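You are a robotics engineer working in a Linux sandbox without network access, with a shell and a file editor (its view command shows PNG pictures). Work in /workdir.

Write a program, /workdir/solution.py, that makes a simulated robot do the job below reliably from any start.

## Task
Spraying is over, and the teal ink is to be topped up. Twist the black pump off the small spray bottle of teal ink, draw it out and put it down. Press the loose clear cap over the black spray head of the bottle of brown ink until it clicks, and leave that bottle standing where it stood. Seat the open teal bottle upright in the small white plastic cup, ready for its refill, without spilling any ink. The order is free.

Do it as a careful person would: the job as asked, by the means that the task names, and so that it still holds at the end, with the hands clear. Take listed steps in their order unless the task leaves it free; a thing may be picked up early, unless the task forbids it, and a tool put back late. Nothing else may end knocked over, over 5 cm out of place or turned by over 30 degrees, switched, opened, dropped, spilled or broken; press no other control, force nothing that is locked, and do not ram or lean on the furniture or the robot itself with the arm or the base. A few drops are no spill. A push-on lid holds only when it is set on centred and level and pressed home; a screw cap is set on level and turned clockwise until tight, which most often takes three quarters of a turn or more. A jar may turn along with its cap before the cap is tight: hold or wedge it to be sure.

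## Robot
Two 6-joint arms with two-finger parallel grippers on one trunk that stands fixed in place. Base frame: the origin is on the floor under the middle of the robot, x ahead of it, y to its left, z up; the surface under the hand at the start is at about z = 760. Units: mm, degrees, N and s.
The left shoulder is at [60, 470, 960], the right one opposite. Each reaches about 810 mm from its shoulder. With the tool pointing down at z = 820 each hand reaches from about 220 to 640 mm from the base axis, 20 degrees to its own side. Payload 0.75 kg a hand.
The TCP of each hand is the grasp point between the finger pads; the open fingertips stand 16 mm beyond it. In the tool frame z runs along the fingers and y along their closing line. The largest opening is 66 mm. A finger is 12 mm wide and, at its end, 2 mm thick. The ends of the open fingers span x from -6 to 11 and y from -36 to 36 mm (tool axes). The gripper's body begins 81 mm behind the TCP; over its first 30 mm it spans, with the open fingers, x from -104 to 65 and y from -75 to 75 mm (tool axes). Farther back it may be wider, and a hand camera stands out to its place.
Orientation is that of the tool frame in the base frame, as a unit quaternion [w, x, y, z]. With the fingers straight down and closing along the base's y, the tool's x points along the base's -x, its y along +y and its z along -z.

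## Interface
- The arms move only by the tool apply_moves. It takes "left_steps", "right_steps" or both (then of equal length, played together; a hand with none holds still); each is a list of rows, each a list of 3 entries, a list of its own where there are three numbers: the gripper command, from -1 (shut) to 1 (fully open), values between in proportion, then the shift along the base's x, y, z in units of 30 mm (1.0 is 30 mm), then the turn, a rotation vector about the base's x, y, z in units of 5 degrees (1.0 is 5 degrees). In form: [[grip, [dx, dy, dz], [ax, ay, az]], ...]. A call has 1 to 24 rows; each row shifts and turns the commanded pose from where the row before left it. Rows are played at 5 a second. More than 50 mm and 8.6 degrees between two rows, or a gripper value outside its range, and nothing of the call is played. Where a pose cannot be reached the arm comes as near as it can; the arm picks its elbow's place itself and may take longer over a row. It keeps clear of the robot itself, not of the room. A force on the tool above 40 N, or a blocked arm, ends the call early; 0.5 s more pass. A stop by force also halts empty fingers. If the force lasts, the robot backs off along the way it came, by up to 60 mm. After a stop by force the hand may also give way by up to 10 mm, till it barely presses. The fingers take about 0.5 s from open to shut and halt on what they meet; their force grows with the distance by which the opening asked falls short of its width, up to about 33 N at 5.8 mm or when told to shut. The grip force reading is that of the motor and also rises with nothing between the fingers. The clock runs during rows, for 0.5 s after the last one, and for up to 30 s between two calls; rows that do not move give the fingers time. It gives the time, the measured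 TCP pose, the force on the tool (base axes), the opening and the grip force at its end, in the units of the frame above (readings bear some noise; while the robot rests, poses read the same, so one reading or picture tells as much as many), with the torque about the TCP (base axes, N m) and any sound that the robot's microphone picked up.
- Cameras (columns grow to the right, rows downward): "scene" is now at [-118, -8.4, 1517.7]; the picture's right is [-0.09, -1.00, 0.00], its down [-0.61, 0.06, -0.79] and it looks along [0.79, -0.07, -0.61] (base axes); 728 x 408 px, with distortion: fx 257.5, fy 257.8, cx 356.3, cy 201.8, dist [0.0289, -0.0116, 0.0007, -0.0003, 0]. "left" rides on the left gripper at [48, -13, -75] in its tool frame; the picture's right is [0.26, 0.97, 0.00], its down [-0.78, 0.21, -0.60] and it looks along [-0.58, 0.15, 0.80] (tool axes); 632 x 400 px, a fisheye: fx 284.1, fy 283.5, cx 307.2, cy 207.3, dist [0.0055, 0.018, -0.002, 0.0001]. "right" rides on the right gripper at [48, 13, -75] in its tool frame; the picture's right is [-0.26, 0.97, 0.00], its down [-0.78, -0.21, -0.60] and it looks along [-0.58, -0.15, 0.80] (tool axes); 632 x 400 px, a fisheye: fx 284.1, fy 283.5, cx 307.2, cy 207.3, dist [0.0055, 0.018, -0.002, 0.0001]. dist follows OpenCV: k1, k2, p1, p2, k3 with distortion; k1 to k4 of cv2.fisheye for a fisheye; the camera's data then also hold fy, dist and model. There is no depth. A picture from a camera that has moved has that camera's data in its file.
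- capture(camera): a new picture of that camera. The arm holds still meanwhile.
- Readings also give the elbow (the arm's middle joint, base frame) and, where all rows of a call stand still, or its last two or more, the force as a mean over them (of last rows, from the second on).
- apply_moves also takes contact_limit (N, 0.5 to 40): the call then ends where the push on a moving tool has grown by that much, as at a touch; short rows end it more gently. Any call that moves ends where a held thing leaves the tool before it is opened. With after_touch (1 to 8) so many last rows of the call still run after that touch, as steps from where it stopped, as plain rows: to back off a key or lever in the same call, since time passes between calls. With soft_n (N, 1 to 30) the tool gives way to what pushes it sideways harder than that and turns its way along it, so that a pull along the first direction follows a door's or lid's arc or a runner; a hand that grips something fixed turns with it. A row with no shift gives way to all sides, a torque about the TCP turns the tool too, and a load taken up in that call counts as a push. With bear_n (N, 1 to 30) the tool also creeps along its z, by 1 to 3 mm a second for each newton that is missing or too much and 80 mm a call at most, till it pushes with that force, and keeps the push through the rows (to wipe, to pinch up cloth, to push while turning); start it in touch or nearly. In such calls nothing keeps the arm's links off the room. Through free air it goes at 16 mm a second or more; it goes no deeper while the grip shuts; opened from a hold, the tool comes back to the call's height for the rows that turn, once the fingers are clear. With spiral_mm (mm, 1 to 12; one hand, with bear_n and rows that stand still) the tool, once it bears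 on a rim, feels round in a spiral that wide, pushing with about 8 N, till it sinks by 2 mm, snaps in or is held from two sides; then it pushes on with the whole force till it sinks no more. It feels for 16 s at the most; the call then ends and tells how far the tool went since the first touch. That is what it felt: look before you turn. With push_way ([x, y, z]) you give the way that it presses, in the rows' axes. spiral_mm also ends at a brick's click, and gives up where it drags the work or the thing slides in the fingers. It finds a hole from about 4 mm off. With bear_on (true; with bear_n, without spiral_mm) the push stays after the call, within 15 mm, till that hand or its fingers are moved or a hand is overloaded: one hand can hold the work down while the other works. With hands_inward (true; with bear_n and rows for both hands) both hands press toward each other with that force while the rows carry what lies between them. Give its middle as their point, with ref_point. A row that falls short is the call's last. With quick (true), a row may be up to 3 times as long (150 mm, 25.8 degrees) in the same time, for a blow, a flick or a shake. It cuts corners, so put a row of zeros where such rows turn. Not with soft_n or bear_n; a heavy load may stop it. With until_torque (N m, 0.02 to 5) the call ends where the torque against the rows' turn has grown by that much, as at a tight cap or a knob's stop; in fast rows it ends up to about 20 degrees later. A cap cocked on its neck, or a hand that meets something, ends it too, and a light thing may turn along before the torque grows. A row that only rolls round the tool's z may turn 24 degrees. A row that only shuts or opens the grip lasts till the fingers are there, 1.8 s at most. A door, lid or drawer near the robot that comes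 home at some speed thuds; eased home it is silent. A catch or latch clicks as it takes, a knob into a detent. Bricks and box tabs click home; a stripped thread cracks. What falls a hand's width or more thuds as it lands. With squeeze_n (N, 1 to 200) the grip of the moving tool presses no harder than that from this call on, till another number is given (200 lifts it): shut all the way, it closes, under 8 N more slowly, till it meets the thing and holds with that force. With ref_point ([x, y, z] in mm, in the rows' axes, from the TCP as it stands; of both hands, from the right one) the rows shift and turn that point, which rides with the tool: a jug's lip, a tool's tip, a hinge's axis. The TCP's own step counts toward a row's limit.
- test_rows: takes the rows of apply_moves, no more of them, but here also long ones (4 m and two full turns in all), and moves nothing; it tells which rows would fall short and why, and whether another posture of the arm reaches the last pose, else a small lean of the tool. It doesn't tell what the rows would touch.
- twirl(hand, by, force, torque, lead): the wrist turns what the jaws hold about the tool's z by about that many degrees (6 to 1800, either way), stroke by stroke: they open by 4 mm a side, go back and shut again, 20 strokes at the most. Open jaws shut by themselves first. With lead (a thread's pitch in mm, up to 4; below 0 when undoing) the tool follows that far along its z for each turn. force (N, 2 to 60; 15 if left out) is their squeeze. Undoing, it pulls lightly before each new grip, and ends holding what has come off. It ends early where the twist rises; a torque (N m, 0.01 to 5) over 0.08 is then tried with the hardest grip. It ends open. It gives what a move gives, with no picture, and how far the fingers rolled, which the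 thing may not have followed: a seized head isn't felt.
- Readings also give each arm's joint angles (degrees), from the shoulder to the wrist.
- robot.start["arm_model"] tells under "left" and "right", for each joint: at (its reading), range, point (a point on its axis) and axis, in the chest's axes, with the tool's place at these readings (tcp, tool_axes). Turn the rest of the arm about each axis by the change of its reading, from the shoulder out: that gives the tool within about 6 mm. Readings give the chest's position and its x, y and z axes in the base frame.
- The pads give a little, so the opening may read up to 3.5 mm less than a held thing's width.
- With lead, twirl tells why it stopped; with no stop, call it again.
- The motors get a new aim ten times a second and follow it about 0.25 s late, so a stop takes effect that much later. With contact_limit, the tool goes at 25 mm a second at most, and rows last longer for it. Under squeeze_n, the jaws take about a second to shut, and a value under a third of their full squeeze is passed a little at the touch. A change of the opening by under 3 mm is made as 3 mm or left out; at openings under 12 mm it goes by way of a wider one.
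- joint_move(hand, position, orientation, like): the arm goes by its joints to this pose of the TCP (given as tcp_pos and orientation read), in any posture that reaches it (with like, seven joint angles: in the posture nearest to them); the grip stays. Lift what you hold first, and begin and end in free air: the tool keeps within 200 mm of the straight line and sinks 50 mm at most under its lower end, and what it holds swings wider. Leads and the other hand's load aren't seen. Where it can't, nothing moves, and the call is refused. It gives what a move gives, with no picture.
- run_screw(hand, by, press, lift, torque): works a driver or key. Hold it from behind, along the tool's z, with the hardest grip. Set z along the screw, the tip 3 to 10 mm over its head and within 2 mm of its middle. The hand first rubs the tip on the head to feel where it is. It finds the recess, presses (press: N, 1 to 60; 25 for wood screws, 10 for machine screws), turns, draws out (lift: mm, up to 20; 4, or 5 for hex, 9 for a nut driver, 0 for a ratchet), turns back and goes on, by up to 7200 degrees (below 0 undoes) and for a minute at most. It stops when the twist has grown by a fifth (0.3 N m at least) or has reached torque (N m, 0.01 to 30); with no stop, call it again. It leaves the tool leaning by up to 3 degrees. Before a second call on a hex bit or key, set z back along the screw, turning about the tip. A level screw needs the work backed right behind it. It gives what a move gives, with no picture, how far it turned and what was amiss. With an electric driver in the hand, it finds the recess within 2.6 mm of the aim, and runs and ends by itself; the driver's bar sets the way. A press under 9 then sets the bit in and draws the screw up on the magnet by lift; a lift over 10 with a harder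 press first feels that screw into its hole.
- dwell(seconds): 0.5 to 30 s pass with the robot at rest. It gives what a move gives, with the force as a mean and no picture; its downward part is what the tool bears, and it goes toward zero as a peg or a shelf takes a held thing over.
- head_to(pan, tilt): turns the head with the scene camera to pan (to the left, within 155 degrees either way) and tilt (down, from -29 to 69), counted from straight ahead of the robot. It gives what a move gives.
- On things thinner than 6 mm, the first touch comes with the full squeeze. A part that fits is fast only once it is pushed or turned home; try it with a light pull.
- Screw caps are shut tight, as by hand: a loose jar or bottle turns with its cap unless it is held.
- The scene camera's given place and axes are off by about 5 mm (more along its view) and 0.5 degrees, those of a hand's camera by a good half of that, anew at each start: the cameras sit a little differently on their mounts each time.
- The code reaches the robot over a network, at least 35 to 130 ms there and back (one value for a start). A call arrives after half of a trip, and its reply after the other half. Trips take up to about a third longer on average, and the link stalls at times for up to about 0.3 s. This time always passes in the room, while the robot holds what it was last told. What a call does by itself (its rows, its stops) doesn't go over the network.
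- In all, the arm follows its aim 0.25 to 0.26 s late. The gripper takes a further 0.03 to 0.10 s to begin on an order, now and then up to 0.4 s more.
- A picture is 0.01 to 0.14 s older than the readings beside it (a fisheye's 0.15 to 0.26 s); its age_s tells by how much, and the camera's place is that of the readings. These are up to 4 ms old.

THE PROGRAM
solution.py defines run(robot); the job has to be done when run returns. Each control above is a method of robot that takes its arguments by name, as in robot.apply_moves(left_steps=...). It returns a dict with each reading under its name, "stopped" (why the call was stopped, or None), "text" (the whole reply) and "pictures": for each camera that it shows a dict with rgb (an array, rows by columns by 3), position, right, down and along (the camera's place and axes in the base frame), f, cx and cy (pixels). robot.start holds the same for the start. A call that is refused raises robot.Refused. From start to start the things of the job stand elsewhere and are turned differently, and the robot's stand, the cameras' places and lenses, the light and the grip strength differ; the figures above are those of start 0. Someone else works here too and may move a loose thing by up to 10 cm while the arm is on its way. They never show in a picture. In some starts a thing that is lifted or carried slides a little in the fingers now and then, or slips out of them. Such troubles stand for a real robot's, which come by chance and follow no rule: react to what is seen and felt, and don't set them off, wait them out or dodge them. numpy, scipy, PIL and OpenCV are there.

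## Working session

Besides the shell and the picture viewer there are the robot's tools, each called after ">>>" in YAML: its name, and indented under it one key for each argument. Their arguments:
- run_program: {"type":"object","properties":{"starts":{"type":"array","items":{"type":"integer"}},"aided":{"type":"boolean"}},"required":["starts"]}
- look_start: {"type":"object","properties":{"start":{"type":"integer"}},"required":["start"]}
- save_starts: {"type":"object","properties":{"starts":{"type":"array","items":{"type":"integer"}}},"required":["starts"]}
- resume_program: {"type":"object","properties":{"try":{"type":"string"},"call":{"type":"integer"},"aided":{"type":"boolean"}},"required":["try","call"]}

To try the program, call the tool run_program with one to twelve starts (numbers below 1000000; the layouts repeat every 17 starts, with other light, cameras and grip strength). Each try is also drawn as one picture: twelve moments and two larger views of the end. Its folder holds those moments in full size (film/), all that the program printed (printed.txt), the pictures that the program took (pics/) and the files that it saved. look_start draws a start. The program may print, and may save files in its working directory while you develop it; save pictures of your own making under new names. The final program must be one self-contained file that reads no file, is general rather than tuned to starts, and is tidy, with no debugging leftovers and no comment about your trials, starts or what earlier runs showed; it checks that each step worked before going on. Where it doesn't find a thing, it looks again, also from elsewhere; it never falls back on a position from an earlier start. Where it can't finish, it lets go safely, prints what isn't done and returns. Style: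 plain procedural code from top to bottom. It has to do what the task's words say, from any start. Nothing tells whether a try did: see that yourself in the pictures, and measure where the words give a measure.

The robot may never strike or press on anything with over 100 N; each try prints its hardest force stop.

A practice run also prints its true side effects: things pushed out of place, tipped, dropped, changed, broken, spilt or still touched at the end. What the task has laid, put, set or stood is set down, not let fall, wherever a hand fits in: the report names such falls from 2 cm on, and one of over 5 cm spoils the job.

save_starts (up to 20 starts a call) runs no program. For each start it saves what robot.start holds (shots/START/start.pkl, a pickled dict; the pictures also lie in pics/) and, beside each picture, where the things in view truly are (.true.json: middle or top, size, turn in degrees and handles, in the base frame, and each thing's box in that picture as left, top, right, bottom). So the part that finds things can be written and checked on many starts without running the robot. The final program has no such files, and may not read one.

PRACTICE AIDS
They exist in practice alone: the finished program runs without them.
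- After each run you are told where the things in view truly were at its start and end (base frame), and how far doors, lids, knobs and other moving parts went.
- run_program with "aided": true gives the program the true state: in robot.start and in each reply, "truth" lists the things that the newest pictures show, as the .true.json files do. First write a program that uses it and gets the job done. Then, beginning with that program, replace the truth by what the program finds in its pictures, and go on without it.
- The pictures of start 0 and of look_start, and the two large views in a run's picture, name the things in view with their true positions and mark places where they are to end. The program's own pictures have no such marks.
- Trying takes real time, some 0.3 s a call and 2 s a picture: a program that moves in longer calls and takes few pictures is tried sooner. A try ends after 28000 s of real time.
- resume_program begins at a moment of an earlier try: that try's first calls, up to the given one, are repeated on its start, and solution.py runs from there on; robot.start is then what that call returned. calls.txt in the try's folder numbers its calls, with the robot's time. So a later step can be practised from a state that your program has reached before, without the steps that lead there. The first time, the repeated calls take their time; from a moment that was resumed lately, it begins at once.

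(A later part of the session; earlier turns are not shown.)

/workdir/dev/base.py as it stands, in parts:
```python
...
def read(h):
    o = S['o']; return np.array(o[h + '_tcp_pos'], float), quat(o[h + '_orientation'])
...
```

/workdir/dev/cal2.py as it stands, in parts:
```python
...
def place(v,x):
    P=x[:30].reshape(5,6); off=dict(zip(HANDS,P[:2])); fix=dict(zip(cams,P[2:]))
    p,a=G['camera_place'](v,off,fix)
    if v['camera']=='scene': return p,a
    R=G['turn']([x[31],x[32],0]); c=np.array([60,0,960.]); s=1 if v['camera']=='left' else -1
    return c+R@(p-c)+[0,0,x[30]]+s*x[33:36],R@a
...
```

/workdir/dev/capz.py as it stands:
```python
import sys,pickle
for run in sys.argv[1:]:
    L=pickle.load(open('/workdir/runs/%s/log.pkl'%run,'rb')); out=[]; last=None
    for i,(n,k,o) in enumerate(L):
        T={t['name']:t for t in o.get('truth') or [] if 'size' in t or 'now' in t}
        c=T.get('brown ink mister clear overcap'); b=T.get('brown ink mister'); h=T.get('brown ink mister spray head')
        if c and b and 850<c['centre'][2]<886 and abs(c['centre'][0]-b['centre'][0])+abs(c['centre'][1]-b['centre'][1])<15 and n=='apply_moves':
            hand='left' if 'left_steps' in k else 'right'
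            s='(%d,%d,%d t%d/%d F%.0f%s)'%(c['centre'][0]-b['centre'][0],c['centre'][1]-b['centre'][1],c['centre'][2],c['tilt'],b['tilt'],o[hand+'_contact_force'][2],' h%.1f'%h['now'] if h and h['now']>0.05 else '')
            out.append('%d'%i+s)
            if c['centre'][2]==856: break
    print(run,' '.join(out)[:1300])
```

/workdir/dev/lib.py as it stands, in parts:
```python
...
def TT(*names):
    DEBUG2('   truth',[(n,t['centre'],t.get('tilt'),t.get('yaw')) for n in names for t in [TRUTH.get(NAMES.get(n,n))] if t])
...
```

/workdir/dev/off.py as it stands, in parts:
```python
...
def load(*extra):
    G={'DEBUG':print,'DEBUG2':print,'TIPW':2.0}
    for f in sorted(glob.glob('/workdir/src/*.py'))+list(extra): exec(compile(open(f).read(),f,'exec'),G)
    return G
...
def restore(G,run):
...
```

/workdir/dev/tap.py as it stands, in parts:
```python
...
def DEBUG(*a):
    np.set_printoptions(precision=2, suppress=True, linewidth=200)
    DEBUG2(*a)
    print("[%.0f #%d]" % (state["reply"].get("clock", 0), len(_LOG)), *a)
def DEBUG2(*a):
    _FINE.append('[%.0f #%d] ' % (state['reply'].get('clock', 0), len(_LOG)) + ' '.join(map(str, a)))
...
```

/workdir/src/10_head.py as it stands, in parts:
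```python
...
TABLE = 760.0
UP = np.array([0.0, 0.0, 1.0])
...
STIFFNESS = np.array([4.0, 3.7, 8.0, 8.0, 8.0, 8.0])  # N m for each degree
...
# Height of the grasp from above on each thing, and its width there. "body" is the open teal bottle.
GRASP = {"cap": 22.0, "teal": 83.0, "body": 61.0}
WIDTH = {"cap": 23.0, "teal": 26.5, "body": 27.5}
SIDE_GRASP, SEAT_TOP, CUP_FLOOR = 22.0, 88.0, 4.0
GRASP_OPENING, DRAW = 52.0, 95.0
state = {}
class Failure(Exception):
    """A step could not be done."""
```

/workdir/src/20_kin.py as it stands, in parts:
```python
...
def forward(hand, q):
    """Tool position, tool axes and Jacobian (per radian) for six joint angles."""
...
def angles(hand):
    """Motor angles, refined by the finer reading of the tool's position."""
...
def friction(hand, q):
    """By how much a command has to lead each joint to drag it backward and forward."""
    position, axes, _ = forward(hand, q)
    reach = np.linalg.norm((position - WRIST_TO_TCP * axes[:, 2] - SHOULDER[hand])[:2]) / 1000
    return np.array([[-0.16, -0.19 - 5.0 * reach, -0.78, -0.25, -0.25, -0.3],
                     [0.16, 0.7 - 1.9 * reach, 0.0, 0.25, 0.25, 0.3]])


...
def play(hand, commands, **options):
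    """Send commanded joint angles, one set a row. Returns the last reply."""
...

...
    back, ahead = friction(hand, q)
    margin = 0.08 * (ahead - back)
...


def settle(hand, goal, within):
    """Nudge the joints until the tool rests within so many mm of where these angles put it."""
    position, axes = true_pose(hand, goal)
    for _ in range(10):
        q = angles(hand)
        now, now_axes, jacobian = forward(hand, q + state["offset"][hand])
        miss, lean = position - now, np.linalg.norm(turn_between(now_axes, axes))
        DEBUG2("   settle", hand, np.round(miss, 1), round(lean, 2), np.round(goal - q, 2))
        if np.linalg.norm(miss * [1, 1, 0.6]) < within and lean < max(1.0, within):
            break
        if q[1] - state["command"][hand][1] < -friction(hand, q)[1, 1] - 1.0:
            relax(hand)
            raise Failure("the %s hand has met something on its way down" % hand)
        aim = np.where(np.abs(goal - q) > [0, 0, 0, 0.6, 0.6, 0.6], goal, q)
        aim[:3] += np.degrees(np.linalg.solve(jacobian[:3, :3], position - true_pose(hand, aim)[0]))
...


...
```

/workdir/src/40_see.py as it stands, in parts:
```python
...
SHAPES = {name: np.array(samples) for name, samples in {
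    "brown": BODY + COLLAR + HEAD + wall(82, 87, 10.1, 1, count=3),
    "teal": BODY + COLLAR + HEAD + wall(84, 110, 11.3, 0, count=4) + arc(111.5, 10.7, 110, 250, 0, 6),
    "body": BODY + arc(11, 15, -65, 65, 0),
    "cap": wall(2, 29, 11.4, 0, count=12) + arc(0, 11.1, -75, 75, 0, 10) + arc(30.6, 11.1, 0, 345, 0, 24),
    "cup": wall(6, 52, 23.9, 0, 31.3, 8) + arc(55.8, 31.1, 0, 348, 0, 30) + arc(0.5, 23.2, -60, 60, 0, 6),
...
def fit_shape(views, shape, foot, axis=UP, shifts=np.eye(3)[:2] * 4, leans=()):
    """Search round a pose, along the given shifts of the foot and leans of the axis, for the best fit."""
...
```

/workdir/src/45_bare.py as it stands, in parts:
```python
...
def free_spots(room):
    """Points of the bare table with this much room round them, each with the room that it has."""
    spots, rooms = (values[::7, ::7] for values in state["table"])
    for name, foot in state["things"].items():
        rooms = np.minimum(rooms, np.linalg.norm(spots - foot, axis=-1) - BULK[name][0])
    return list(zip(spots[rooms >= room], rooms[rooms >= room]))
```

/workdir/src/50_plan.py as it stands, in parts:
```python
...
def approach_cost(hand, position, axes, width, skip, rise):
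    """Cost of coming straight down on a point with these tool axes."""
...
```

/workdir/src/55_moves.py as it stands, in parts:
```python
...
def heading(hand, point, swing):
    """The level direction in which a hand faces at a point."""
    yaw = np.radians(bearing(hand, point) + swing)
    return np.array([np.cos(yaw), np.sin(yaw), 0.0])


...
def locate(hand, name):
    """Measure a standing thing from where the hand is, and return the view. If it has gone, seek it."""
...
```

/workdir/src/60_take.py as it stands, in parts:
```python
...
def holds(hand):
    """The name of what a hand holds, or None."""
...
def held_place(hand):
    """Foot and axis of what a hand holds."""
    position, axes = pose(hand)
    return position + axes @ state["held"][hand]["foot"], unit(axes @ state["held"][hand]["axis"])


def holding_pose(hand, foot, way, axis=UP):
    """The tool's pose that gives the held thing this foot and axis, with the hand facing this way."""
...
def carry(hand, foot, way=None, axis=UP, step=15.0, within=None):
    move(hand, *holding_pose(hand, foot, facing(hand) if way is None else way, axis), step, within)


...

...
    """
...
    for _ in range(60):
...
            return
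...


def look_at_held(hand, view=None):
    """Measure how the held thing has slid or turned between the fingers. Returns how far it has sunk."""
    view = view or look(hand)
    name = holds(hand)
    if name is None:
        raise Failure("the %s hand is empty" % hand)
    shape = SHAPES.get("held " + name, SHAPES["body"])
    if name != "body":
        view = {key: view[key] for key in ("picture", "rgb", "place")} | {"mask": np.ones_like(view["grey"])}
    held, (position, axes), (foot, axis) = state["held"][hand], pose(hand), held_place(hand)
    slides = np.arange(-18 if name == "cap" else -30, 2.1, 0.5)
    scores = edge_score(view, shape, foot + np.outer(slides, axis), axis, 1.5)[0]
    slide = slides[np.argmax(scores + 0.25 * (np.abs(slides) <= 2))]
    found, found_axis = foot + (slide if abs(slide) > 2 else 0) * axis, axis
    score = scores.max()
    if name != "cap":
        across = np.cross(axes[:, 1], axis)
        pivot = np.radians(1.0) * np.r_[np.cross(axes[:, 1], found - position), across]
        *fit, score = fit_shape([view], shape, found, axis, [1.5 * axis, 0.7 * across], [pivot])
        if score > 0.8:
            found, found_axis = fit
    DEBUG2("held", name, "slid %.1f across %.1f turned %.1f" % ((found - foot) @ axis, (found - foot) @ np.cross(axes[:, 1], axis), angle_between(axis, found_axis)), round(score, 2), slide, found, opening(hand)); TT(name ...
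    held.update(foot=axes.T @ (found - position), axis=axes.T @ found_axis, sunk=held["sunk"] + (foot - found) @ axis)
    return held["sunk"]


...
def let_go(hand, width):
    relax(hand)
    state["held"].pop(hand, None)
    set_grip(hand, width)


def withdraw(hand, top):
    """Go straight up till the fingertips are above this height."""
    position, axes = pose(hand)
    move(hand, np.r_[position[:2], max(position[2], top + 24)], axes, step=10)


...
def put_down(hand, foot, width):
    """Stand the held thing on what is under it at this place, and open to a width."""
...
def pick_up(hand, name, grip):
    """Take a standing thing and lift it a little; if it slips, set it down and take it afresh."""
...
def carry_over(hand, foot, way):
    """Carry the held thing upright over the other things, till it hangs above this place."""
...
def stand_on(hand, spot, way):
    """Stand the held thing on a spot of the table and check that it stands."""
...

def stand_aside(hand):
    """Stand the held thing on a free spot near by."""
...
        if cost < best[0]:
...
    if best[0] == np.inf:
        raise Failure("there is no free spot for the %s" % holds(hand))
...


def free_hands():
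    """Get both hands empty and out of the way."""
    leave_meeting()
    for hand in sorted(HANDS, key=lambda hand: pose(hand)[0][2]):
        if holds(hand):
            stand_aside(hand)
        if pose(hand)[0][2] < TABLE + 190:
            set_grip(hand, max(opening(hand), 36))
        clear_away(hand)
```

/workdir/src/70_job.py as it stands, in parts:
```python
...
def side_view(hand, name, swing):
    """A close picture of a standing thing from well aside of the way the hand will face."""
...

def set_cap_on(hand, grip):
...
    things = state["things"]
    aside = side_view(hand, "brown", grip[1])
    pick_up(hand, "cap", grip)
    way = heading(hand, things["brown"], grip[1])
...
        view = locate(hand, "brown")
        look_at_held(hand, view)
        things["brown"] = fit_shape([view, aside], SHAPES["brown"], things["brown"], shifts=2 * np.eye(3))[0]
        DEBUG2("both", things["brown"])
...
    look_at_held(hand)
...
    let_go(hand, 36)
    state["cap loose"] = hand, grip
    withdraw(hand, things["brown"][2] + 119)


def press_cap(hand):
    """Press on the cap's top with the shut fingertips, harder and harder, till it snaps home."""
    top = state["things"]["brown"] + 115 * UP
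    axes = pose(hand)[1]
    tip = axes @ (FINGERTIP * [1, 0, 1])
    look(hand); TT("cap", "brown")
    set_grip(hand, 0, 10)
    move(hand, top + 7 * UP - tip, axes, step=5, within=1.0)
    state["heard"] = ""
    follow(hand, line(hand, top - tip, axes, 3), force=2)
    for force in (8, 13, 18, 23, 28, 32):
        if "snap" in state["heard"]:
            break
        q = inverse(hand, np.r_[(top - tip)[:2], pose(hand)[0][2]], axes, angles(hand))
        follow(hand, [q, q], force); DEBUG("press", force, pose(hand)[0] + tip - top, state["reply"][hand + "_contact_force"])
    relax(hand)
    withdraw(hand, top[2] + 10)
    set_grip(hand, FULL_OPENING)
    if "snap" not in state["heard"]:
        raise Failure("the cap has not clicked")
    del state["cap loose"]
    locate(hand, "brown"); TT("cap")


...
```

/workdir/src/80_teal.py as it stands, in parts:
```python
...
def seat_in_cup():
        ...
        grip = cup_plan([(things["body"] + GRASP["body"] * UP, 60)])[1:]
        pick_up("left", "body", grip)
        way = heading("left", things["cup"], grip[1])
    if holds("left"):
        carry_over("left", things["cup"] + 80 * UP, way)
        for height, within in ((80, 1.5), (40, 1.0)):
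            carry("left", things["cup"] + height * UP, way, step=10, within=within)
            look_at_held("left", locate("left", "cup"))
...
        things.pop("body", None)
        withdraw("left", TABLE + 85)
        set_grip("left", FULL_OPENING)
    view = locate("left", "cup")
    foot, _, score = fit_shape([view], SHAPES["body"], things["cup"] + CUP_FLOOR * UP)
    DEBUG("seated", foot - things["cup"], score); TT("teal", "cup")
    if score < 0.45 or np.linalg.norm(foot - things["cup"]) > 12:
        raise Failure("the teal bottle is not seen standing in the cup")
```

```bash
cd /workdir; python3 - <<'E'
import re
def sub(f,a,b):
    s=open(f).read(); assert s.count(a)==1,(f,a,s.count(a)); open(f,'w').write(s.replace(a,b))
sub('src/20_kin.py','''def settle(hand, goal, within):''','''def nudge(hand, change):
    """Move the joints by small angles; those that are not to move are kept well inside their friction."""
    q, command = angles(hand), state["command"][hand]
    back, ahead = friction(hand, q)
    margin = 0.08 * (ahead - back)
    still = np.clip(command, q + back + 2 * margin, q + ahead - 2 * margin)
    play(hand, [np.select([change > 0.015, change < -0.015], [np.maximum(command, q + ahead - margin) + change,
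                                                            np.minimum(command, q + back + margin) + change], still)])


def settle(hand, goal, within):''')
sub('src/20_kin.py','''        change = aim - q
        back, ahead = friction(hand, q)
        margin = 0.08 * (ahead - back)
        command = state["command"][hand]
        command = np.where(change > 0.02, np.maximum(command, q + ahead - margin) + 0.75 * change,
                           np.where(change < -0.02, np.minimum(command, q + back + margin) + 0.75 * change,
                                    np.clip(command, q + back + 2 * margin, q + ahead - 2 * margin)))
        play(hand, [command])
''','''        nudge(hand, 0.75 * (aim - q))
''')
sub('src/60_take.py','''def look_at_held(hand, view=None):''','''def creep(hand, foot):
    """Lower the held thing to a place, or till it touches lightly, keeping it right over that place.

    Only the two shoulder joints and the wrist's bend move, so that the elbow's friction cannot lead it astray.
    """
    free_lead = friction(hand, angles(hand))[1, 1] + 0.4
    for _ in range(60):
        q, now = angles(hand), held_place(hand)[0]
        position, _, jacobian = forward(hand, q + state["offset"][hand])
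        lever = np.radians(jacobian[:3] + np.cross(jacobian[3:].T, now - position).T)
        step = 2.0 * -jacobian[2, 1] / 1000 / STIFFNESS[1]
        miss, lead, change = foot - now, state["command"][hand][1] - q[1], np.zeros(6)
        DEBUG2("   creep", np.round(miss, 1), "lead %.2f free %.2f model %.2f step %.2f" % (lead, free_lead, friction(hand, q)[1, 1], step), state["reply"][hand + "_contact_force"][2])
        if lead > free_lead + 0.7 * step or (miss[2] > -1 and np.linalg.norm(miss[:2]) < 0.5):
            return
        if np.linalg.norm(miss[:2]) < 0.9:
            change[1] = np.clip(miss[2] / lever[2, 1], 0, step)
        change[[0, 4]] = np.linalg.solve(lever[:2, [0, 4]], 0.8 * miss[:2] - lever[:2, 1] * change[1])
        nudge(hand, change)
        if angles(hand)[1] - q[1] > 0.5 * step:
            free_lead = state["command"][hand][1] - angles(hand)[1]


def look_at_held(hand, view=None):''')
s=open('src/70_job.py').read()
a=s.index('def set_cap_on'); b=s.index('def press_cap')
s=s[:a]+'''def set_cap_on(hand, grip):
    """Lower the cap over the spray head, without touching that, and leave it on the pump's seat."""
    things = state["things"]
    aside = side_view(hand, "brown", grip[1])
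    pick_up(hand, "cap", grip)
    way = heading(hand, things["brown"], grip[1])
    carry_over(hand, things["brown"] + 130 * UP, way)
    carry(hand, things["brown"] + 122 * UP, way, within=1.5)
    for height in (112, 98):
        view = locate(hand, "brown")
        look_at_held(hand, view)
        things["brown"] = fit_shape([view, aside], SHAPES["brown"], things["brown"], shifts=2 * np.eye(3))[0]
        DEBUG2("both", things["brown"])
        creep(hand, things["brown"] + height * UP)
    look_at_held(hand)
    creep(hand, things["brown"] + (SEAT_TOP - 5) * UP)
    DEBUG("set", held_place(hand)[0] - things["brown"], held_place(hand)[1]); TT("cap", "brown")
    if held_place(hand)[0][2] > things["brown"][2] + SEAT_TOP + 6:
        raise Failure("the cap has not gone over the spray head")
    let_go(hand, 36)
    state["cap loose"] = hand, grip
    withdraw(hand, things["brown"][2] + 119)


'''+s[b:]
open('src/70_job.py','w').write(s)
s=open('src/60_take.py').read()
a=s.index('def stand_aside'); b=s.index('def free_hands')
s=s[:a]+'''def stand_aside(hand):
    """Stand the held thing on a free spot near by."""
    foot, best = held_place(hand)[0], (np.inf,)
    for cost, *spot in sorted((np.linalg.norm(spot - foot) / 10 + max(0, 70 - room), *spot) for spot, room in free_spots(30)):
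        if cost < best[0]:
            aim = holding_pose(hand, np.array(spot), heading(hand, spot, 0))
            best = min(best, (cost + approach_cost(hand, *aim, GRASP_OPENING, (), 130), *spot))
    if best[0] == np.inf:
        raise Failure("there is no free spot for the %s" % holds(hand))
    stand_on(hand, np.array(best[1:]), heading(hand, best[1:], 0))


'''+s[b:]
open('src/60_take.py','w').write(s)
sub('src/30_cam.py','< 200:','< 50:')
sub('src/10_head.py','"body": 58.0}','"body": 61.0}')
sub('src/80_teal.py','''        put_down("left", things["cup"] + CUP_FLOOR * UP, 37)
        things.pop("body", None)
        withdraw("left", TABLE + 85)
''','''        put_down("left", things["cup"] + CUP_FLOOR * UP + 1.5 * way, 33.5)
        things.pop("body", None)
        withdraw("left", TABLE + 85)
''')
E
./build.sh dev/lib.py
```

```text
(no output)
```

>>> run_program:
  starts: [3,6,22,29]
  aided: true

```text
start 3: the program ran to its end; ended at 449 s after 368 calls; force stops 0; side effects: none; picture: runs/024_start3/film.png
truly, at the start (base frame, mm): teal ink mister middle [520.0, -150.0, 797.0], turned -90.0 degrees; brown ink mister pump collar middle [520.0, 0.0, 806.0], turned -90.0 degrees; mixing cup top [473.0, 182.0, 764.0], turned -40.0 degrees; teal ink mister spray head middle [520.0, -150.0, 859.0], slid to -0.0 (shut 0.0, open 5.0); teal ink mister clear overcap middle [520.0, -150.0, 856.0], turned -90.0 degrees; teal ink mister pump collar middle [520.0, -150.0, 806.0], turned -90.0 degrees; brown ink mister clear overcap middle [430.0, 100.0, 775.0], turned -90.0 degrees; brown ink mister spray head middle [520.0, 0.0, 859.0], slid to -0.0 (shut 0.0, open 5.0); mixing cup middle [473.0, 182.0, 788.0], turned -40.0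 degrees; brown ink mister middle [520.0, 0.0, 797.0], turned -90.0 degrees; felt wax dauber middle [650.0, -380.0, 793.0], turned -90.0 degrees
truly, at the end (base frame, mm): teal ink mister middle [477.0, 179.0, 801.0], turned -51.0 degrees; brown ink mister pump collar middle [520.0, 0.0, 806.0], turned -90.0 degrees; mixing cup top [474.0, 181.0, 764.0], turned -40.0 degrees; teal ink mister pump collar middle [411.0, 283.0, 775.0], turned 140.0 degrees; teal ink mister clear overcap middle [433.0, 328.0, 773.0], turned 140.0 degrees; teal ink mister spray head middle [434.0, 330.0, 773.0], slid to -0.0 (shut 0.0, open 5.0); mixing cup middle [474.0, 181.0, 788.0], turned -40.0 degrees
truly, parts that move: teal ink mister spray head slides from 0 (shut) to 5 (open) mm: -0 at the start, -0 to -0 on the way, -0 at the end; brown ink mister spray head slides from 0 (shut) to 5 (open) mm: -0 at the start, -0 to -0 on the way, -0 at the end
[87 #71] plan 32.499031074638445 [40, 0] right
[155 #142] set [ 1.39  1.7  90.69] [0.01 0.01 1.  ]
[168 #153] press 8 [0.96 0.71 6.03] [-11.2, -13.2, 8.5]
[169 #154] press 13 [0.56 0.64 6.06] [8.0, 8.5, 19.5]
[170 #155] press 18 [1.03 0.13 4.57] [-8.1, -11.7, 18.3]
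[170 #156]   TEXT apply_moves ['heard: snap']
[171 #156] press 23 [-1.42  1.24 -1.71] [1.2, 1.8, 26.9]
[182 #167] relay 37.39935754641977 right [30, 0] [390.62  61.69 760.  ]
[294 #267] gap [ 3.02 -2.1   1.73]
[312 #276] stroke 2.1939826165091745
[333 #286] stroke 8.564577034195736
[341 #292] pump spot 6.0 481 [411.62 292.69 760.  ] [-0.34 -0.68 -0.64]
[443 #364] seated [ 1.52 -1.64  4.  ] 1.0898476338376761
The job is done.
cpu 33.619330375

start 6: the program ran to its end; ended at 500 s after 398 calls; force stops 0; side effects: teal mister was dropped, not set down; picture: runs/024_start6/film.png
truly, at the start (base frame, mm): teal ink mister middle [686.0, 474.0, 797.0], turned -45.0 degrees; brown ink mister pump collar middle [580.0, 580.0, 806.0], turned -45.0 degrees; mixing cup top [387.0, 762.0, 764.0], turned -15.0 degrees; brown ink mister spray head middle [580.0, 580.0, 859.0], slid to -0.0 (shut 0.0, open 5.0); brown ink mister clear overcap middle [445.0, 587.0, 775.0], turned -45.0 degrees; brown ink mister middle [580.0, 580.0, 797.0], turned -45.0 degrees; teal ink mister spray head middle [686.0, 474.0, 859.0], slid to -0.0 (shut 0.0, open 5.0); teal ink mister clear overcap middle [686.0, 474.0, 856.0], turned -45.0 degrees; teal ink mister pump collar middle [686.0, 474.0, 806.0], turned -45.0 degrees; mixing cup middle [387.0, 762.0, 788.0], turned -15.0 degrees
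truly, at the end (base frame, mm): teal ink mister middle [404.0, 785.0, 801.0], turned 178.0 degrees; brown ink mister pump collar middle [580.0, 580.0, 806.0], turned -45.0 degrees; mixing cup top [404.0, 782.0, 764.0], turned -25.0 degrees; mixing cup middle [404.0, 782.0, 788.0], turned -25.0 degrees
truly, parts that move: brown ink mister spray head slides from 0 (shut) to 5 (open) mm: -0 at the start, -0 to -0 on the way, -0 at the end; teal ink mister spray head slides from 0 (shut) to 5 (open) mm: -0 at the start, -0 to -0 on the way, -0 at the end
[83 #71] plan 3.03713982473909 [5, 0] left
[156 #147] set [ 1.73  0.53 87.88] [0.03 0.   1.  ]
[170 #160] press 8 [-0.64  0.63  1.16] [-17.4, -2.7, 5.8]
[171 #161] press 13 [-0.41  0.34 -2.23] [3.5, 0.5, 18.3]
[171 #162]   TEXT apply_moves ['heard: snap']
[172 #162] press 18 [ 0.03  0.05 -3.4 ] [-12.1, -2.2, 23.3]
[184 #173] relay 24.674118880091694 left [30, 0] [570.39 469.16 760.  ]
The teal has slid in the fingers; taking it afresh.
[301 #274] gap [-10.78  -4.9   -3.  ]
[319 #283] stroke 1.8381647660183944
[340 #293] stroke 7.665848257638572
[363 #305] stroke 8.419760684186258
[371 #311] pump spot 5.332775818518176 1494 [591.39 427.16 760.  ] [ 0.44  0.63 -0.64]
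Trouble: the left hand has met something on its way down.
[494 #394] seated [-0.24  1.43  4.  ] 1.0938627351043244
The job is done.
cpu 27.203757998

start 22: the program ran to its end; ended at 589 s after 511 calls; force stops 0; side effects: none; picture: runs/024_start22/film.png
truly, at the start (base frame, mm): teal ink mister middle [474.0, 262.0, 797.0], turned -45.0 degrees; brown ink mister pump collar middle [368.0, 368.0, 806.0], turned -45.0 degrees; mixing cup top [330.0, 431.0, 764.0], turned 85.0 degrees; brown ink mister spray head middle [368.0, 368.0, 859.0], slid to -0.0 (shut 0.0, open 5.0); mixing cup middle [330.0, 431.0, 788.0], turned 85.0 degrees; brown ink mister middle [368.0, 368.0, 797.0], turned -45.0 degrees; teal ink mister spray head middle [474.0, 262.0, 859.0], slid to -0.0 (shut 0.0, open 5.0); teal ink mister clear overcap middle [474.0, 262.0, 856.0], turned -45.0 degrees; teal ink mister pump collar middle [474.0, 262.0, 806.0], turned -45.0 degrees; brown ink mister clear overcap middle [233.0, 375.0, 775.0], turned -45.0 degrees; filigree diamond ornament middle [423.0, 639.0, 763.0], turned -45.0 degrees; keyhole ornament middle [412.0, 674.0, 763.0], turned -45.0 degrees; scroll ornament middle [465.0, 666.0, 763.0], turned -45.0 degrees; paint-stained paper sheet middle [427.0, 682.0, 762.0], its own corners [[249.0, 645.0, 761.0], [403.0, 502.0, 761.0], [595.0, 717.0, 778.0], [451.0, 862.0, 765.0]], 100% lying open; silicone craft mat middle [519.0, 647.0, 760.0], turned -45.0 degrees; acanthus leaf ornament middle [395.0, 710.0, 764.0], turned -45.0 degrees
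truly, at the end (base frame, mm): teal ink mister middle [335.0, 431.0, 801.0], turned -25.0 degrees; brown ink mister pump collar middle [367.0, 368.0, 806.0], turned -46.0 degrees; mixing cup top [332.0, 431.0, 764.0], turned 85.0 degrees; brown ink mister spray head middle [367.0, 368.0, 859.0], slid to -0.0 (shut 0.0, open 5.0); brown ink mister clear overcap middle [367.0, 368.0, 856.0], turned -55.0 degrees; mixing cup middle [332.0, 431.0, 788.0], turned 85.0 degrees; brown ink mister middle [367.0, 368.0, 797.0], turned -46.0 degrees; filigree diamond ornament middle [423.0, 639.0, 763.0], turned -45.0 degrees; keyhole ornament middle [412.0, 674.0, 763.0], turned -45.0 degrees; paint-stained paper sheet middle [427.0, 682.0, 762.0], its own corners [[249.0, 645.0, 761.0], [403.0, 502.0, 761.0], [595.0, 717.0, 778.0], [451.0, 862.0, 765.0]], 100% lying open; scroll ornament middle [465.0, 666.0, 763.0], turned -45.0 degrees; acanthus leaf ornament middle [395.0, 710.0, 764.0], turned -45.0 degrees; clock dial ornament middle [458.0, 709.0, 763.0], turned -45.0 degrees; silicone craft mat middle [519.0, 647.0, 760.0], turned -45.0 degrees; water mister middle [519.0, 736.0, 776.0], turned 68.0 degrees; paper violet middle [153.0, 777.0, 789.0], turned -45.0 degrees
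truly, parts that move: brown ink mister spray head slides from 0 (shut) to 5 (open) mm: -0 at the start, -0 to 1.5 on the way, -0 at the end; teal ink mister spray head slides from 0 (shut) to 5 (open) mm: -0 at the start, -0 to -0 on the way, -0 at the end
[82 #71] plan 42.29578894651028 [0, 20] left
[153 #145] set [  0.85  -0.42 102.58] [ 0.03 -0.02  1.  ]
Trouble: the cap has not gone over the spray head.
[181 #168] plan 0.0 [0, 0] left
[245 #234] set [  0.51  -0.1  103.33] [ 0.04 -0.02  1.  ]
Trouble: the cap has not gone over the spray head.
[273 #257] plan 0.0 [0, 0] left
[347 #335] set [ 0.44 -0.26 91.83] [ 0.06 -0.02  1.  ]
[362 #348] press 8 [0.35 0.19 2.13] [0.5, 0.0, 8.7]
[363 #349] press 13 [ 1.9  -0.23  0.14] [5.6, -1.2, 16.4]
[364 #350] press 18 [ 1.86 -0.27 -1.39] [5.1, -2.2, 21.6]
[364 #351]   TEXT apply_moves ['heard: snap']
[365 #351] press 23 [ 1.94 -0.36 -2.43] [1.3, -0.6, 26.8]
[434 #413] gap [ 2.39 -7.84  1.22]
[452 #422] stroke 2.565907142884953
[475 #435] stroke 9.257139155199638
[483 #441] pump spot 4.732525732376292 708 [500.95 179.35 760.  ] [-0.05 -0.76 -0.64]
[583 #507] seated [1.67 0.14 4.  ] 1.140073490624429
The job is done.
cpu 27.220329024

start 29: the program ran to its end; ended at 572 s after 483 calls; force stops 0; side effects: none; picture: runs/024_start29/film.png
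truly, at the start (base frame, mm): teal ink mister middle [420.0, -150.0, 797.0], turned -90.0 degrees; brown ink mister pump collar middle [420.0, 0.0, 806.0], turned -90.0 degrees; mixing cup top [417.0, 58.0, 764.0], turned 179.0 degrees; teal ink mister spray head middle [420.0, -150.0, 859.0], slid to -0.0 (shut 0.0, open 5.0); teal ink mister clear overcap middle [420.0, -150.0, 856.0], turned -90.0 degrees; brown ink mister spray head middle [420.0, 0.0, 859.0], slid to -0.0 (shut 0.0, open 5.0); brown ink mister clear overcap middle [330.0, 100.0, 775.0], turned -90.0 degrees; teal ink mister pump collar middle [420.0, -150.0, 806.0], turned -90.0 degrees; mixing cup middle [417.0, 58.0, 788.0], turned 179.0 degrees; brown ink mister middle [420.0, 0.0, 797.0], turned -90.0 degrees; filigree diamond ornament middle [651.0, 153.0, 763.0], turned -90.0 degrees; felt wax dauber middle [550.0, -380.0, 793.0], turned -90.0 degrees; keyhole ornament middle [668.0, 185.0, 763.0], turned -90.0 degrees; paint-stained paper sheet middle [684.0, 180.0, 762.0], its own corners [[532.0, 280.0, 761.0], [540.0, 70.0, 761.0], [828.0, 86.0, 778.0], [829.0, 291.0, 765.0]], 100% lying open
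truly, at the end (base frame, mm): teal ink mister middle [420.0, 55.0, 801.0], turned -50.0 degrees; brown ink mister pump collar middle [420.0, 0.0, 806.0], turned -90.0 degrees; mixing cup top [418.0, 57.0, 764.0], turned 179.0 degrees; teal ink mister pump collar middle [321.0, 260.0, 775.0], turned 129.0 degrees; felt wax dauber middle [550.0, -380.0, 793.0], turned -90.0 degrees; paper violet middle [558.0, 442.0, 789.0], turned -90.0 degrees; brown ink mister spray head middle [420.0, 0.0, 859.0], slid to -0.0 (shut 0.0, open 5.0); brown ink mister clear overcap middle [420.0, 0.0, 856.0], turned -103.0 degrees; paper violet middle [556.0, 498.0, 789.0], turned -90.0 degrees; mixing cup middle [418.0, 57.0, 788.0], turned 179.0 degrees
truly, parts that move: teal ink mister spray head slides from 0 (shut) to 5 (open) mm: -0 at the start, -0 to -0 on the way, -0 at the end; brown ink mister spray head slides from 0 (shut) to 5 (open) mm: -0 at the start, -0 to 0.8 on the way, -0 at the end
[89 #71] plan 12.561685455119658 [20, 0] left
[154 #135] set [  1.15  -0.81 102.84] [ 0.01 -0.01  1.  ]
Trouble: the cap has not gone over the spray head.
[183 #159] plan 12.371713443363051 [20, 0] right
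[272 #256] set [ 0.78  1.24 88.46] [0.02 0.03 1.  ]
[286 #268] press 8 [-0.08 -0.91  1.02] [-1.7, -2.1, 9.7]
[286 #269] press 13 [ 0.76  0.01 -1.65] [-6.0, -8.4, 15.4]
[286 #270]   TEXT apply_moves ['heard: snap']
[288 #270] press 18 [ 1.1   0.41 -2.53] [0.5, 2.6, 24.0]
[299 #281] relay 16.673499774253298 right [0, 0] [306.08  13.48 760.  ]
[416 #385] gap [1.56 1.27 0.14]
[434 #394] stroke 2.009831936259843
[456 #404] stroke 10.823531412529178
[464 #410] pump spot 6.0 428 [327.08 265.48 760.  ] [-0.47 -0.61 -0.64]
[565 #477] seated [ 3.38 -2.83  4.  ] 0.8450856107221654
The job is done.
cpu 35.483561059
```

```bash
cd /workdir; for r in 024_start22 024_start29; do echo $r; grep -n -E "creep|both|set \[|held cap|locate brown|truth.*brown" runs/$r/fine.txt | head -42 | cut -c1-170 | sed -n '1,42p' | cut -d: -f2-; done
```

```text
024_start22
[89 #77] locate brown [369.03 365.44 760.  ] [-0.91  0.08  0.  ] 1.23
[89 #77]    truth [('brown', [368.0, 368.0, 797.0], 0, -45.0)]
[110 #95] held cap slid 0.0 across 0.0 turned 0.0 0.9 0.0 [236.39 371.87 772.2 ] 23.3
[115 #99] held cap slid 0.0 across 0.0 turned 0.0 0.77 1.5 [236.42 372.33 895.28] 23.3
[120 #103] held cap slid 0.0 across 0.0 turned 0.0 0.61 -0.5 [368.   364.36 893.99] 23.3
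[124 #108] locate brown [369.74 365.13 760.  ] [ 0.71 -0.31  0.  ] 0.78
[124 #108]    truth [('brown', [368.0, 368.0, 797.0], 0, -45.0)]
[124 #108] held cap slid 0.0 across 0.0 turned 0.0 0.76 2.0 [369.56 365.32 881.48] 23.3
[124 #108] both [369.39 365.19 759.6 ]
[124 #108]    creep [-0.2 -0.1 -9.9] lead -0.81 free 0.48 model 0.08 step 0.18 -2.9
[125 #109]    creep [-0.   0.2 -9.3] lead -0.00 free -0.00 model 0.08 step 0.18 0.7
[126 #110]    creep [-0.5  0.5 -7.9] lead -0.08 free -0.08 model 0.08 step 0.18 1.4
[127 #111]    creep [ 0.1  0.2 -6.3] lead -0.22 free -0.22 model 0.08 step 0.18 0.5
[128 #112]    creep [ 0.2 -0.5 -5.1] lead -0.11 free -0.11 model 0.07 step 0.18 1.5
[128 #113]    creep [-0.1 -0.3 -4.1] lead -0.09 free -0.09 model 0.07 step 0.18 3.3
[129 #114]    creep [-0.7 -0.1 -3.5] lead -0.01 free -0.01 model 0.07 step 0.18 3.3
[130 #115]    creep [ 0.   0.1 -1.9] lead -0.13 free -0.13 model 0.07 step 0.18 0.8
[131 #116]    creep [ 0.3 -0.5 -0. ] lead -0.24 free -0.24 model 0.07 step 0.18 2.7
[132 #117]    creep [ 0.4 -0.4  0.5] lead -0.34 free -0.34 model 0.07 step 0.18 1.7
[133 #118]    creep [-0.4  0.4  0.4] lead -0.32 free -0.34 model 0.07 step 0.18 2.9
[133 #119]    creep [0.7 0.2 0.6] lead -0.36 free -0.34 model 0.07 step 0.18 0.5
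[134 #120]    creep [ 0.6 -0.1  0.5] lead -0.39 free -0.34 model 0.07 step 0.18 1.4
[135 #121]    creep [-0.4  0.2  0.6] lead -0.40 free -0.34 model 0.07 step 0.18 2.7
[136 #123] locate brown [370.1  365.32 759.6 ] [0.72 0.13 0.  ] 1.02
[136 #123]    truth [('brown', [368.0, 368.0, 797.0], 0, -45.0)]
[136 #123] held cap slid 0.0 across 0.0 turned 0.0 0.58 2.0 [369.89 365.06 871.06] 23.3
[136 #123] both [369.43 365.23 759.58]
[136 #123]    creep [ -0.5   0.2 -13.5] lead -0.40 free 0.47 model 0.07 step 0.18 2.3
[137 #124]    creep [ -0.3   0.  -12.9] lead -0.00 free -0.00 model 0.07 step 0.18 1.3
[138 #125]    creep [ -0.   -0.2 -11.6] lead -0.05 free -0.05 model 0.07 step 0.18 3.7
[139 #126]    creep [ 0.9  0.2 -9.4] lead -0.26 free -0.26 model 0.07 step 0.18 1.4
[139 #127]    creep [-0.2 -0.  -8.1] lead -0.13 free -0.13 model 0.06 step 0.18 4.0
[140 #128]    creep [-0.3  0.1 -7.5] lead -0.01 free -0.01 model 0.06 step 0.18 3.6
[141 #129]    creep [-1.   0.4 -6.4] lead -0.02 free -0.02 model 0.06 step 0.18 3.8
[142 #130]    creep [-0.1  0.  -6.4] lead -0.27 free -0.02 model 0.06 step 0.18 -0.2
[142 #131]    creep [-0.4  0.1 -6.1] lead 0.03 free -0.02 model 0.06 step 0.18 6.1
[143 #132]    creep [-1.1  0.3 -6. ] lead 0.21 free -0.02 model 0.06 step 0.18 8.0
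[144 #134] held cap slid 0.0 across 0.0 turned 0.0 0.91 0.0 [370.49 364.95 863.55] 23.3
[144 #134]    creep [ -1.1   0.3 -21. ] lead 0.20 free 0.46 model 0.06 step 0.18 8.8
[145 #135]    creep [ -1.    0.2 -21. ] lead -0.24 free 0.46 model 0.06 step 0.18 2.7
[146 #136]    creep [ -0.5   0.1 -21.2] lead -0.24 free 0.46 model 0.06 step 0.18 3.6
[147 #137]    creep [  1.5   0.1 -21.2] lead 0.08 free 0.46 model 0.06 step 0.18 3.8
024_start29
[96 #77] locate brown [425.38  -0.25 760.  ] [0.3  1.27 0.  ] 1.57
[96 #77]    truth [('brown', [420.0, 0.0, 797.0], 0, -90.0)]
[119 #97] held cap slid 0.0 across 0.0 turned 0.0 0.76 0.5 [335.29  99.85 771.89] 23.4
[124 #101] held cap slid 0.0 across 0.0 turned 0.0 0.4 -0.5 [334.23 101.19 895.62] 23.4
[130 #105] held cap slid 0.0 across 0.0 turned 0.0 0.79 0.5 [425.11   1.07 894.02] 23.4
[135 #112] locate brown [425.08  -1.04 760.  ] [-0.3  -0.78  0.  ] 1.08
[135 #112]    truth [('brown', [420.0, 0.0, 797.0], 0, -90.0)]
[135 #112] held cap slid 0.0 across 0.0 turned 0.0 0.71 0.5 [425.7   -0.65 882.98] 23.4
[135 #112] both [425.06  -0.48 760.29]
[135 #112]    creep [ -0.6   0.2 -10.7] lead -1.55 free 0.10 model -0.30 step 0.32 -2.6
[136 #113]    creep [ -0.4   0.2 -10.7] lead -0.18 free 0.10 model -0.30 step 0.32 2.5
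[137 #114]    creep [-0.   0.2 -8.8] lead 0.10 free 0.10 model -0.30 step 0.32 6.0
[138 #115]    creep [-0.1  0.6 -4.6] lead 0.04 free 0.04 model -0.30 step 0.32 4.7
[139 #116]    creep [ 0.7 -0.8  1.4] lead -0.24 free -0.24 model -0.31 step 0.32 0.5
[140 #117]    creep [ 0.7 -0.9  1.5] lead -0.72 free -0.24 model -0.31 step 0.32 -0.7
[140 #118]    creep [0.2 0.1 1. ] lead -0.73 free -0.24 model -0.31 step 0.32 -0.1
[142 #120] locate brown [424.93  -1.19 760.29] [-0.13 -0.71  0.  ] 1.13
[142 #120]    truth [('brown', [420.0, 0.0, 797.0], 0, -90.0)]
[142 #120] held cap slid 0.0 across 0.0 turned 0.0 0.74 1.0 [425.01  -0.54 871.39] 23.4
[142 #120] both [424.95  -0.5  760.38]
[142 #120]    creep [ -0.1   0.  -13. ] lead -0.73 free 0.09 model -0.31 step 0.32 0.2
[143 #121]    creep [ -0.5   0.6 -11.2] lead -0.21 free 0.09 model -0.31 step 0.32 3.9
[144 #122]    creep [ 0.6 -1.1 -7.7] lead -0.37 free -0.37 model -0.31 step 0.32 -0.7
[144 #123]    creep [ 0.3 -0.8 -7.9] lead -0.71 free -0.37 model -0.31 step 0.32 -2.1
[145 #124]    creep [-0.3 -0.  -6.7] lead -0.37 free -0.37 model -0.31 step 0.32 2.3
[146 #125]    creep [-0.7  1.9 -6.5] lead -0.13 free -0.37 model -0.31 step 0.32 5.1
[147 #127] held cap slid 0.0 across 0.0 turned 0.0 0.77 0.5 [425.4   -2.26 864.44] 23.4
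[147 #127]    creep [ -0.4   1.8 -21.1] lead -0.14 free 0.09 model -0.31 step 0.32 4.1
[148 #128]    creep [  1.3  -0.5 -20.9] lead -0.73 free 0.09 model -0.31 step 0.32 -0.3
[149 #129]    creep [  1.   -0.7 -21.1] lead -0.76 free 0.09 model -0.31 step 0.32 -0.5
[150 #130]    creep [ -0.7   0.  -21.3] lead -0.80 free 0.09 model -0.31 step 0.32 1.1
[150 #131]    creep [ -1.3   0.8 -20.9] lead -0.25 free 0.09 model -0.31 step 0.32 2.1
[151 #132]    creep [ -0.4   0.5 -20. ] lead -0.72 free 0.09 model -0.31 step 0.32 6.5
[152 #133]    creep [  0.5   0.  -20.4] lead -0.18 free 0.09 model -0.31 step 0.32 4.3
[153 #134]    creep [  0.1   0.4 -20.6] lead 0.14 free 0.09 model -0.31 step 0.32 7.1
[154 #135]    creep [ -1.2   0.8 -19.8] lead 0.45 free 0.09 model -0.31 step 0.32 10.7
[154 #135] set [  1.15  -0.81 102.84] [ 0.01 -0.01  1.  ]
[154 #135]    truth [('cap', [423.0, -1.0, 879.0], 1, -88.0), ('brown', [420.0, 0.0, 797.0], 0, -90.0)]
[154 #135]    truth [('teal', [420.0, -150.0, 797.0], 0, -90.0), ('brown', [420.0, 0.0, 797.0], 0, -90.0), ('cap', [423.0, -1.0, 879.0], 1, -88.0), ('cup', [417.0, 58.
[157 #139] held cap slid 0.0 across 0.0 turned 0.0 0.68 0.5 [427.6   -0.49 896.39] 23.4
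[162 #143] held cap slid 0.0 across 0.0 turned 0.0 0.75 0.5 [325.48  -5.99 894.03] 23.4
[190 #165] locate brown [424.71  -2.14 760.38] [-0.25 -1.65  0.  ] 1.36
```

```bash
cd /workdir; cat > dev/cape.py <<'E'
import sys,pickle,re,numpy as np
np.set_printoptions(precision=1,suppress=True)
for run in sys.argv[1:]:
    L=pickle.load(open('/workdir/runs/%s/log.pkl'%run,'rb')); rows=[]
    for l in open('/workdir/runs/%s/fine.txt'%run):
        m=re.match(r'\[\d+ #(\d+)\]\s+creep \[([^\]]*)\]',l)
        if m:
            i=int(m[1])-1; miss=np.array(m[2].split(),float)
            while 'left_tcp_pos' not in L[i][2]: i-=1
            T={t['name']:t for t in L[i][2].get('truth') or [] if 'centre' in t}
            c=T.get('brown ink mister clear overcap'); b=T.get('brown ink mister')
            if c and b and c['centre'][2]>880: rows.append((i,np.array(c['centre'][:2])-b['centre'][:2]+miss[:2],c['centre'][2],c['tilt']))
    groups=[]
    for r in rows:
        if not groups or r[0]-groups[-1][-1][0]>10: groups.append([])
        groups[-1].append(r)
    for g in groups: print(run,g[0][0],len(g),'true minus believed',np.mean([r[1] for r in g],0),'tilt',g[-1][3])
E
python3 dev/cape.py 024_start3 024_start6 024_start22 024_start29; python3 dev/capz.py 024_start22 024_start3 | cut -c1-1200; python3 - <<'E'
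import pickle
L=pickle.load(open('/workdir/runs/024_start22/log.pkl','rb'))
for t in L[130][2]['truth']:
    if 'brown' in t['name']: print(t)
E
```

```text
024_start3 107 15 true minus believed [2.  1.6] tilt 1
024_start6 111 14 true minus believed [0.9 0.3] tilt 1
024_start22 106 19 true minus believed [1.4 0. ] tilt 2
024_start22 201 20 true minus believed [ 1.8 -0. ] tilt 2
024_start22 292 19 true minus believed [ 1.6 -0.2] tilt 5
024_start29 110 11 true minus believed [ 1.4 -0.8] tilt 1
024_start29 197 16 true minus believed [1.3 1.3] tilt 1
024_start22 124(2,0,885 t2/0 F4) 125(1,0,883 t2/0 F1) 126(2,0,881 t2/0 F4) 127(2,0,880 t2/0 F4) 128(3,0,879 t2/0 F4) 129(3,0,879 t2/1 F-0) 130(3,0,879 t2/0 F6) 131(3,0,879 t2/0 F8) 134(3,0,879 t2/0 F3 h0.1) 135(3,0,879 t2/0 F4 h0.1) 136(1,0,879 t3/1 F4) 137(2,0,879 t2/1 F3) 138(3,0,879 t2/0 F4) 139(3,0,879 t2/0 F1) 140(3,-1,879 t2/0 F6) 141(3,-1,879 t2/0 F8) 142(3,0,879 t2/0 F8 h0.7) 143(3,-1,878 t2/1 F9 h1.5) 144(3,-1,878 t2/0 F11 h1.5) 219(2,0,885 t1/0 F1) 220(2,0,884 t2/0 F2) 221(1,0,882 t2/0 F2) 222(3,-1,881 t2/0 F4) 223(3,0,880 t2/0 F2) 224(2,0,879 t2/0 F4) 225(2,0,879 t2/0 F5) 228(2,0,879 t2/0 F8) 229(2,0,878 t3/1 F6 h1.4) 230(3,0,878 t2/0 F7 h1.3) 231(3,0,878 t2/0 F8 h1.3) 232(3,0,878 t2/0 F6 h1.2) 233(2,0,878 t2/0 F7 h1.2) 301(1,0,885 t5/0 F2) 302(2,0,884 t5/0 F3) 303(1,0,884 t5/0 F0) 304(1,0,884 t5/0 F3) 305(1,0,884 t5/0 F2) 306(2,0,883 t5/0 F3) 307(2,-1,883 t5/0 F1) 308(1,0,883 t5/0 F-0) 309(1,0,883 t5/0 F2) 312(1,0,881 t5/0 F-0) 313(2,0,880 t5/0 F2) 314(2,-1,880 t5/0 F5) 317(1,0,878 t5/0 F-0) 318(1,0,877 t6/0 F2) 319(2,0,876 t6/0 F3) 320(2,0,875 t6/0 F3) 321(3,-1,874 t6/0 F5) 322(3,-1,874 t6/0 F2) 323(2,0,874 t6/0 F1) 324(2,0,872 t6/0 F4) 325(2,-1,872 t6/0 F4) 326(3,-1,8
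024_start3 118(1,1,884 t1/0 F1) 119(2,2,885 t0/0 F2) 122(4,1,882 t0/0 F1) 123(3,0,879 t1/0 F0) 124(2,1,881 t1/0 F-1) 125(1,2,875 t2/0 F2) 126(3,2,877 t1/1 F4) 127(2,1,874 t2/0 F2) 128(3,1,875 t2/0 F3) 129(3,1,874 t2/0 F4) 130(2,3,875 t1/1 F4) 131(3,3,875 t1/1 F2) 132(3,1,873 t1/1 F6) 135(2,1,867 t2/0 F1) 136(1,2,865 t2/0 F3) 137(2,2,866 t1/1 F1) 138(2,2,865 t1/1 F0) 139(3,1,864 t2/1 F2) 140(3,1,864 t1/1 F4) 141(3,2,864 t1/2 F7) 142(3,2,864 t1/2 F-2) 143(2,0,863 t1/0 F-2) 144(2,0,863 t1/0 F-9) 145(2,0,863 t1/0 F-2) 148(2,0,863 t1/0 F-0) 149(2,0,864 t2/0 F-3) 150(2,0,864 t2/0 F-2) 151(3,0,864 t3/1 F7) 152(3,1,864 t2/1 F8) 153(3,0,863 t2/1 F20) 154(2,1,862 t4/0 F18) 155(1,0,856 t2/0 F27)
{'name': 'brown ink mister pump collar', 'centre': [367.0, 368.0, 806.0], 'size': [27.0, 27.0, 83.0], 'yaw': -45.0, 'tilt': 0, 'foot_top_z': [765.0, 848.0]}
{'name': 'brown ink mister clear overcap', 'centre': [370.0, 368.0, 879.0], 'size': [26.0, 24.0, 31.0], 'yaw': -35.0, 'tilt': 2, 'foot_top_z': [863.0, 895.0]}
{'name': 'brown ink mister spray head', 'centre': [367.0, 368.0, 859.0], 'moves': 'slides', 'axis': [0.01, 0.0, -1.0], 'now': -0.0, 'shut_open': [0.0, 5.0]}
{'name': 'brown ink mister', 'centre': [367.0, 368.0, 797.0], 'size': [30.0, 30.0, 74.0], 'yaw': -45.0, 'tilt': 0, 'foot_top_z': [760.0, 834.0]}
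```

```bash
cd /workdir; cat dev/fit1.py; cat > dev/capv.py <<'E'
from off import *
import cv2
G=load(); ims=[]
for spec in sys.argv[1:]:
    r,i=spec.split(':'); L,views,truth=restore(G,'/workdir/runs/'+r)
    v=[v for v in views if v['i']==int(i)][0]
    im=v['rgb']; h=v['camera']; p,a=G['true_pose'](h,v['q'])
    c=G['project'](v,p+a[:,2]*10); x,y=int(c[0]),int(c[1])
    im=im[max(0,y-80):y+80,x-70:x+70]; im=(255*(im/np.percentile(im,99.5)).clip(0,1)**.6).astype(np.uint8)
    ims.append(cv2.resize(im,(560,640),interpolation=cv2.INTER_CUBIC)[...,::-1])
cv2.imwrite('/workdir/pics/o.png',np.hstack(ims))
E
cd dev; python3 capv.py 024_start22:122 024_start29:119 024_start22:133
```

```text
from off import *
import cv2,time,re
from ov import NAMES
G=load(); st=G['state']
def draw(v,shape,foot,axis=np.array([0,0,1.]),sc=3,half=90,mask=True):
    P=G['edge_points'](shape,foot[None],axis[None],v['place'][0])[0][0]; U=G['project'](v,P)
    rgb=255*(v['rgb']/255)**0.75
    if mask: rgb=rgb+(1-G['view_mask'](v))[...,None]*[0,0,50]
    im=cv2.resize(np.clip(rgb,0,255).astype(np.uint8),None,fx=sc,fy=sc,interpolation=cv2.INTER_CUBIC)
    for u in U: cv2.circle(im,tuple(np.round((u+.5)*sc-.5).astype(int).tolist()),1,(255,0,0),-1)
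    c=np.round((U.max(0)+U.min(0))/2*sc).astype(int); h=int(half*sc)
    im=np.pad(im,((h,h),(h,h),(0,0))); c=np.clip(c,0,np.array(im.shape[1::-1])-2*h)
    return im[c[1]:c[1]+2*h,c[0]:c[0]+2*h].copy()
def save(ims,c):
    ims=ims+[ims[0]*0]*(-len(ims)%c)
    cv2.imwrite('/workdir/pics/sheet.png',np.vstack([np.hstack(ims[i:i+c]) for i in range(0,len(ims),c)])[...,::-1])
if __name__=='__main__':
  for run in sys.argv[1:]:
    L,views,truth=restore(G,'/workdir/runs/'+run); ims=[]
    for l in open('/workdir/runs/'+run+'/printed.txt'):
        m=re.match(r'\[\d+ #(\d+)\] view (\w+) (\w+) (\S+) (\S+)',l)
        if not m: continue
        v=min(views,key=lambda v:abs(v['i']+1-int(m[1]))); n=m[3]; f=np.array(truth[NAMES[n]]['centre'][:2]+[760.]); t=time.time()
        a,_,s=G['fit_shape']([v],G['SHAPES'][n],f)
        b,_,s3=G['fit_shape']([v],G['SHAPES'][n],a,shifts=np.eye(3)*2.5)
        print(m[1],m[2],n,m[4],m[5],(a-f)[:2],'%.2f'%s,'|',b-f,'%.2f'%s3,np.round(v['q']),'%.2fs'%(time.time()-t))
        ims.append(draw(v,G['SHAPES'][n],b,sc=1.7,half=90))
    save(ims,6)
```

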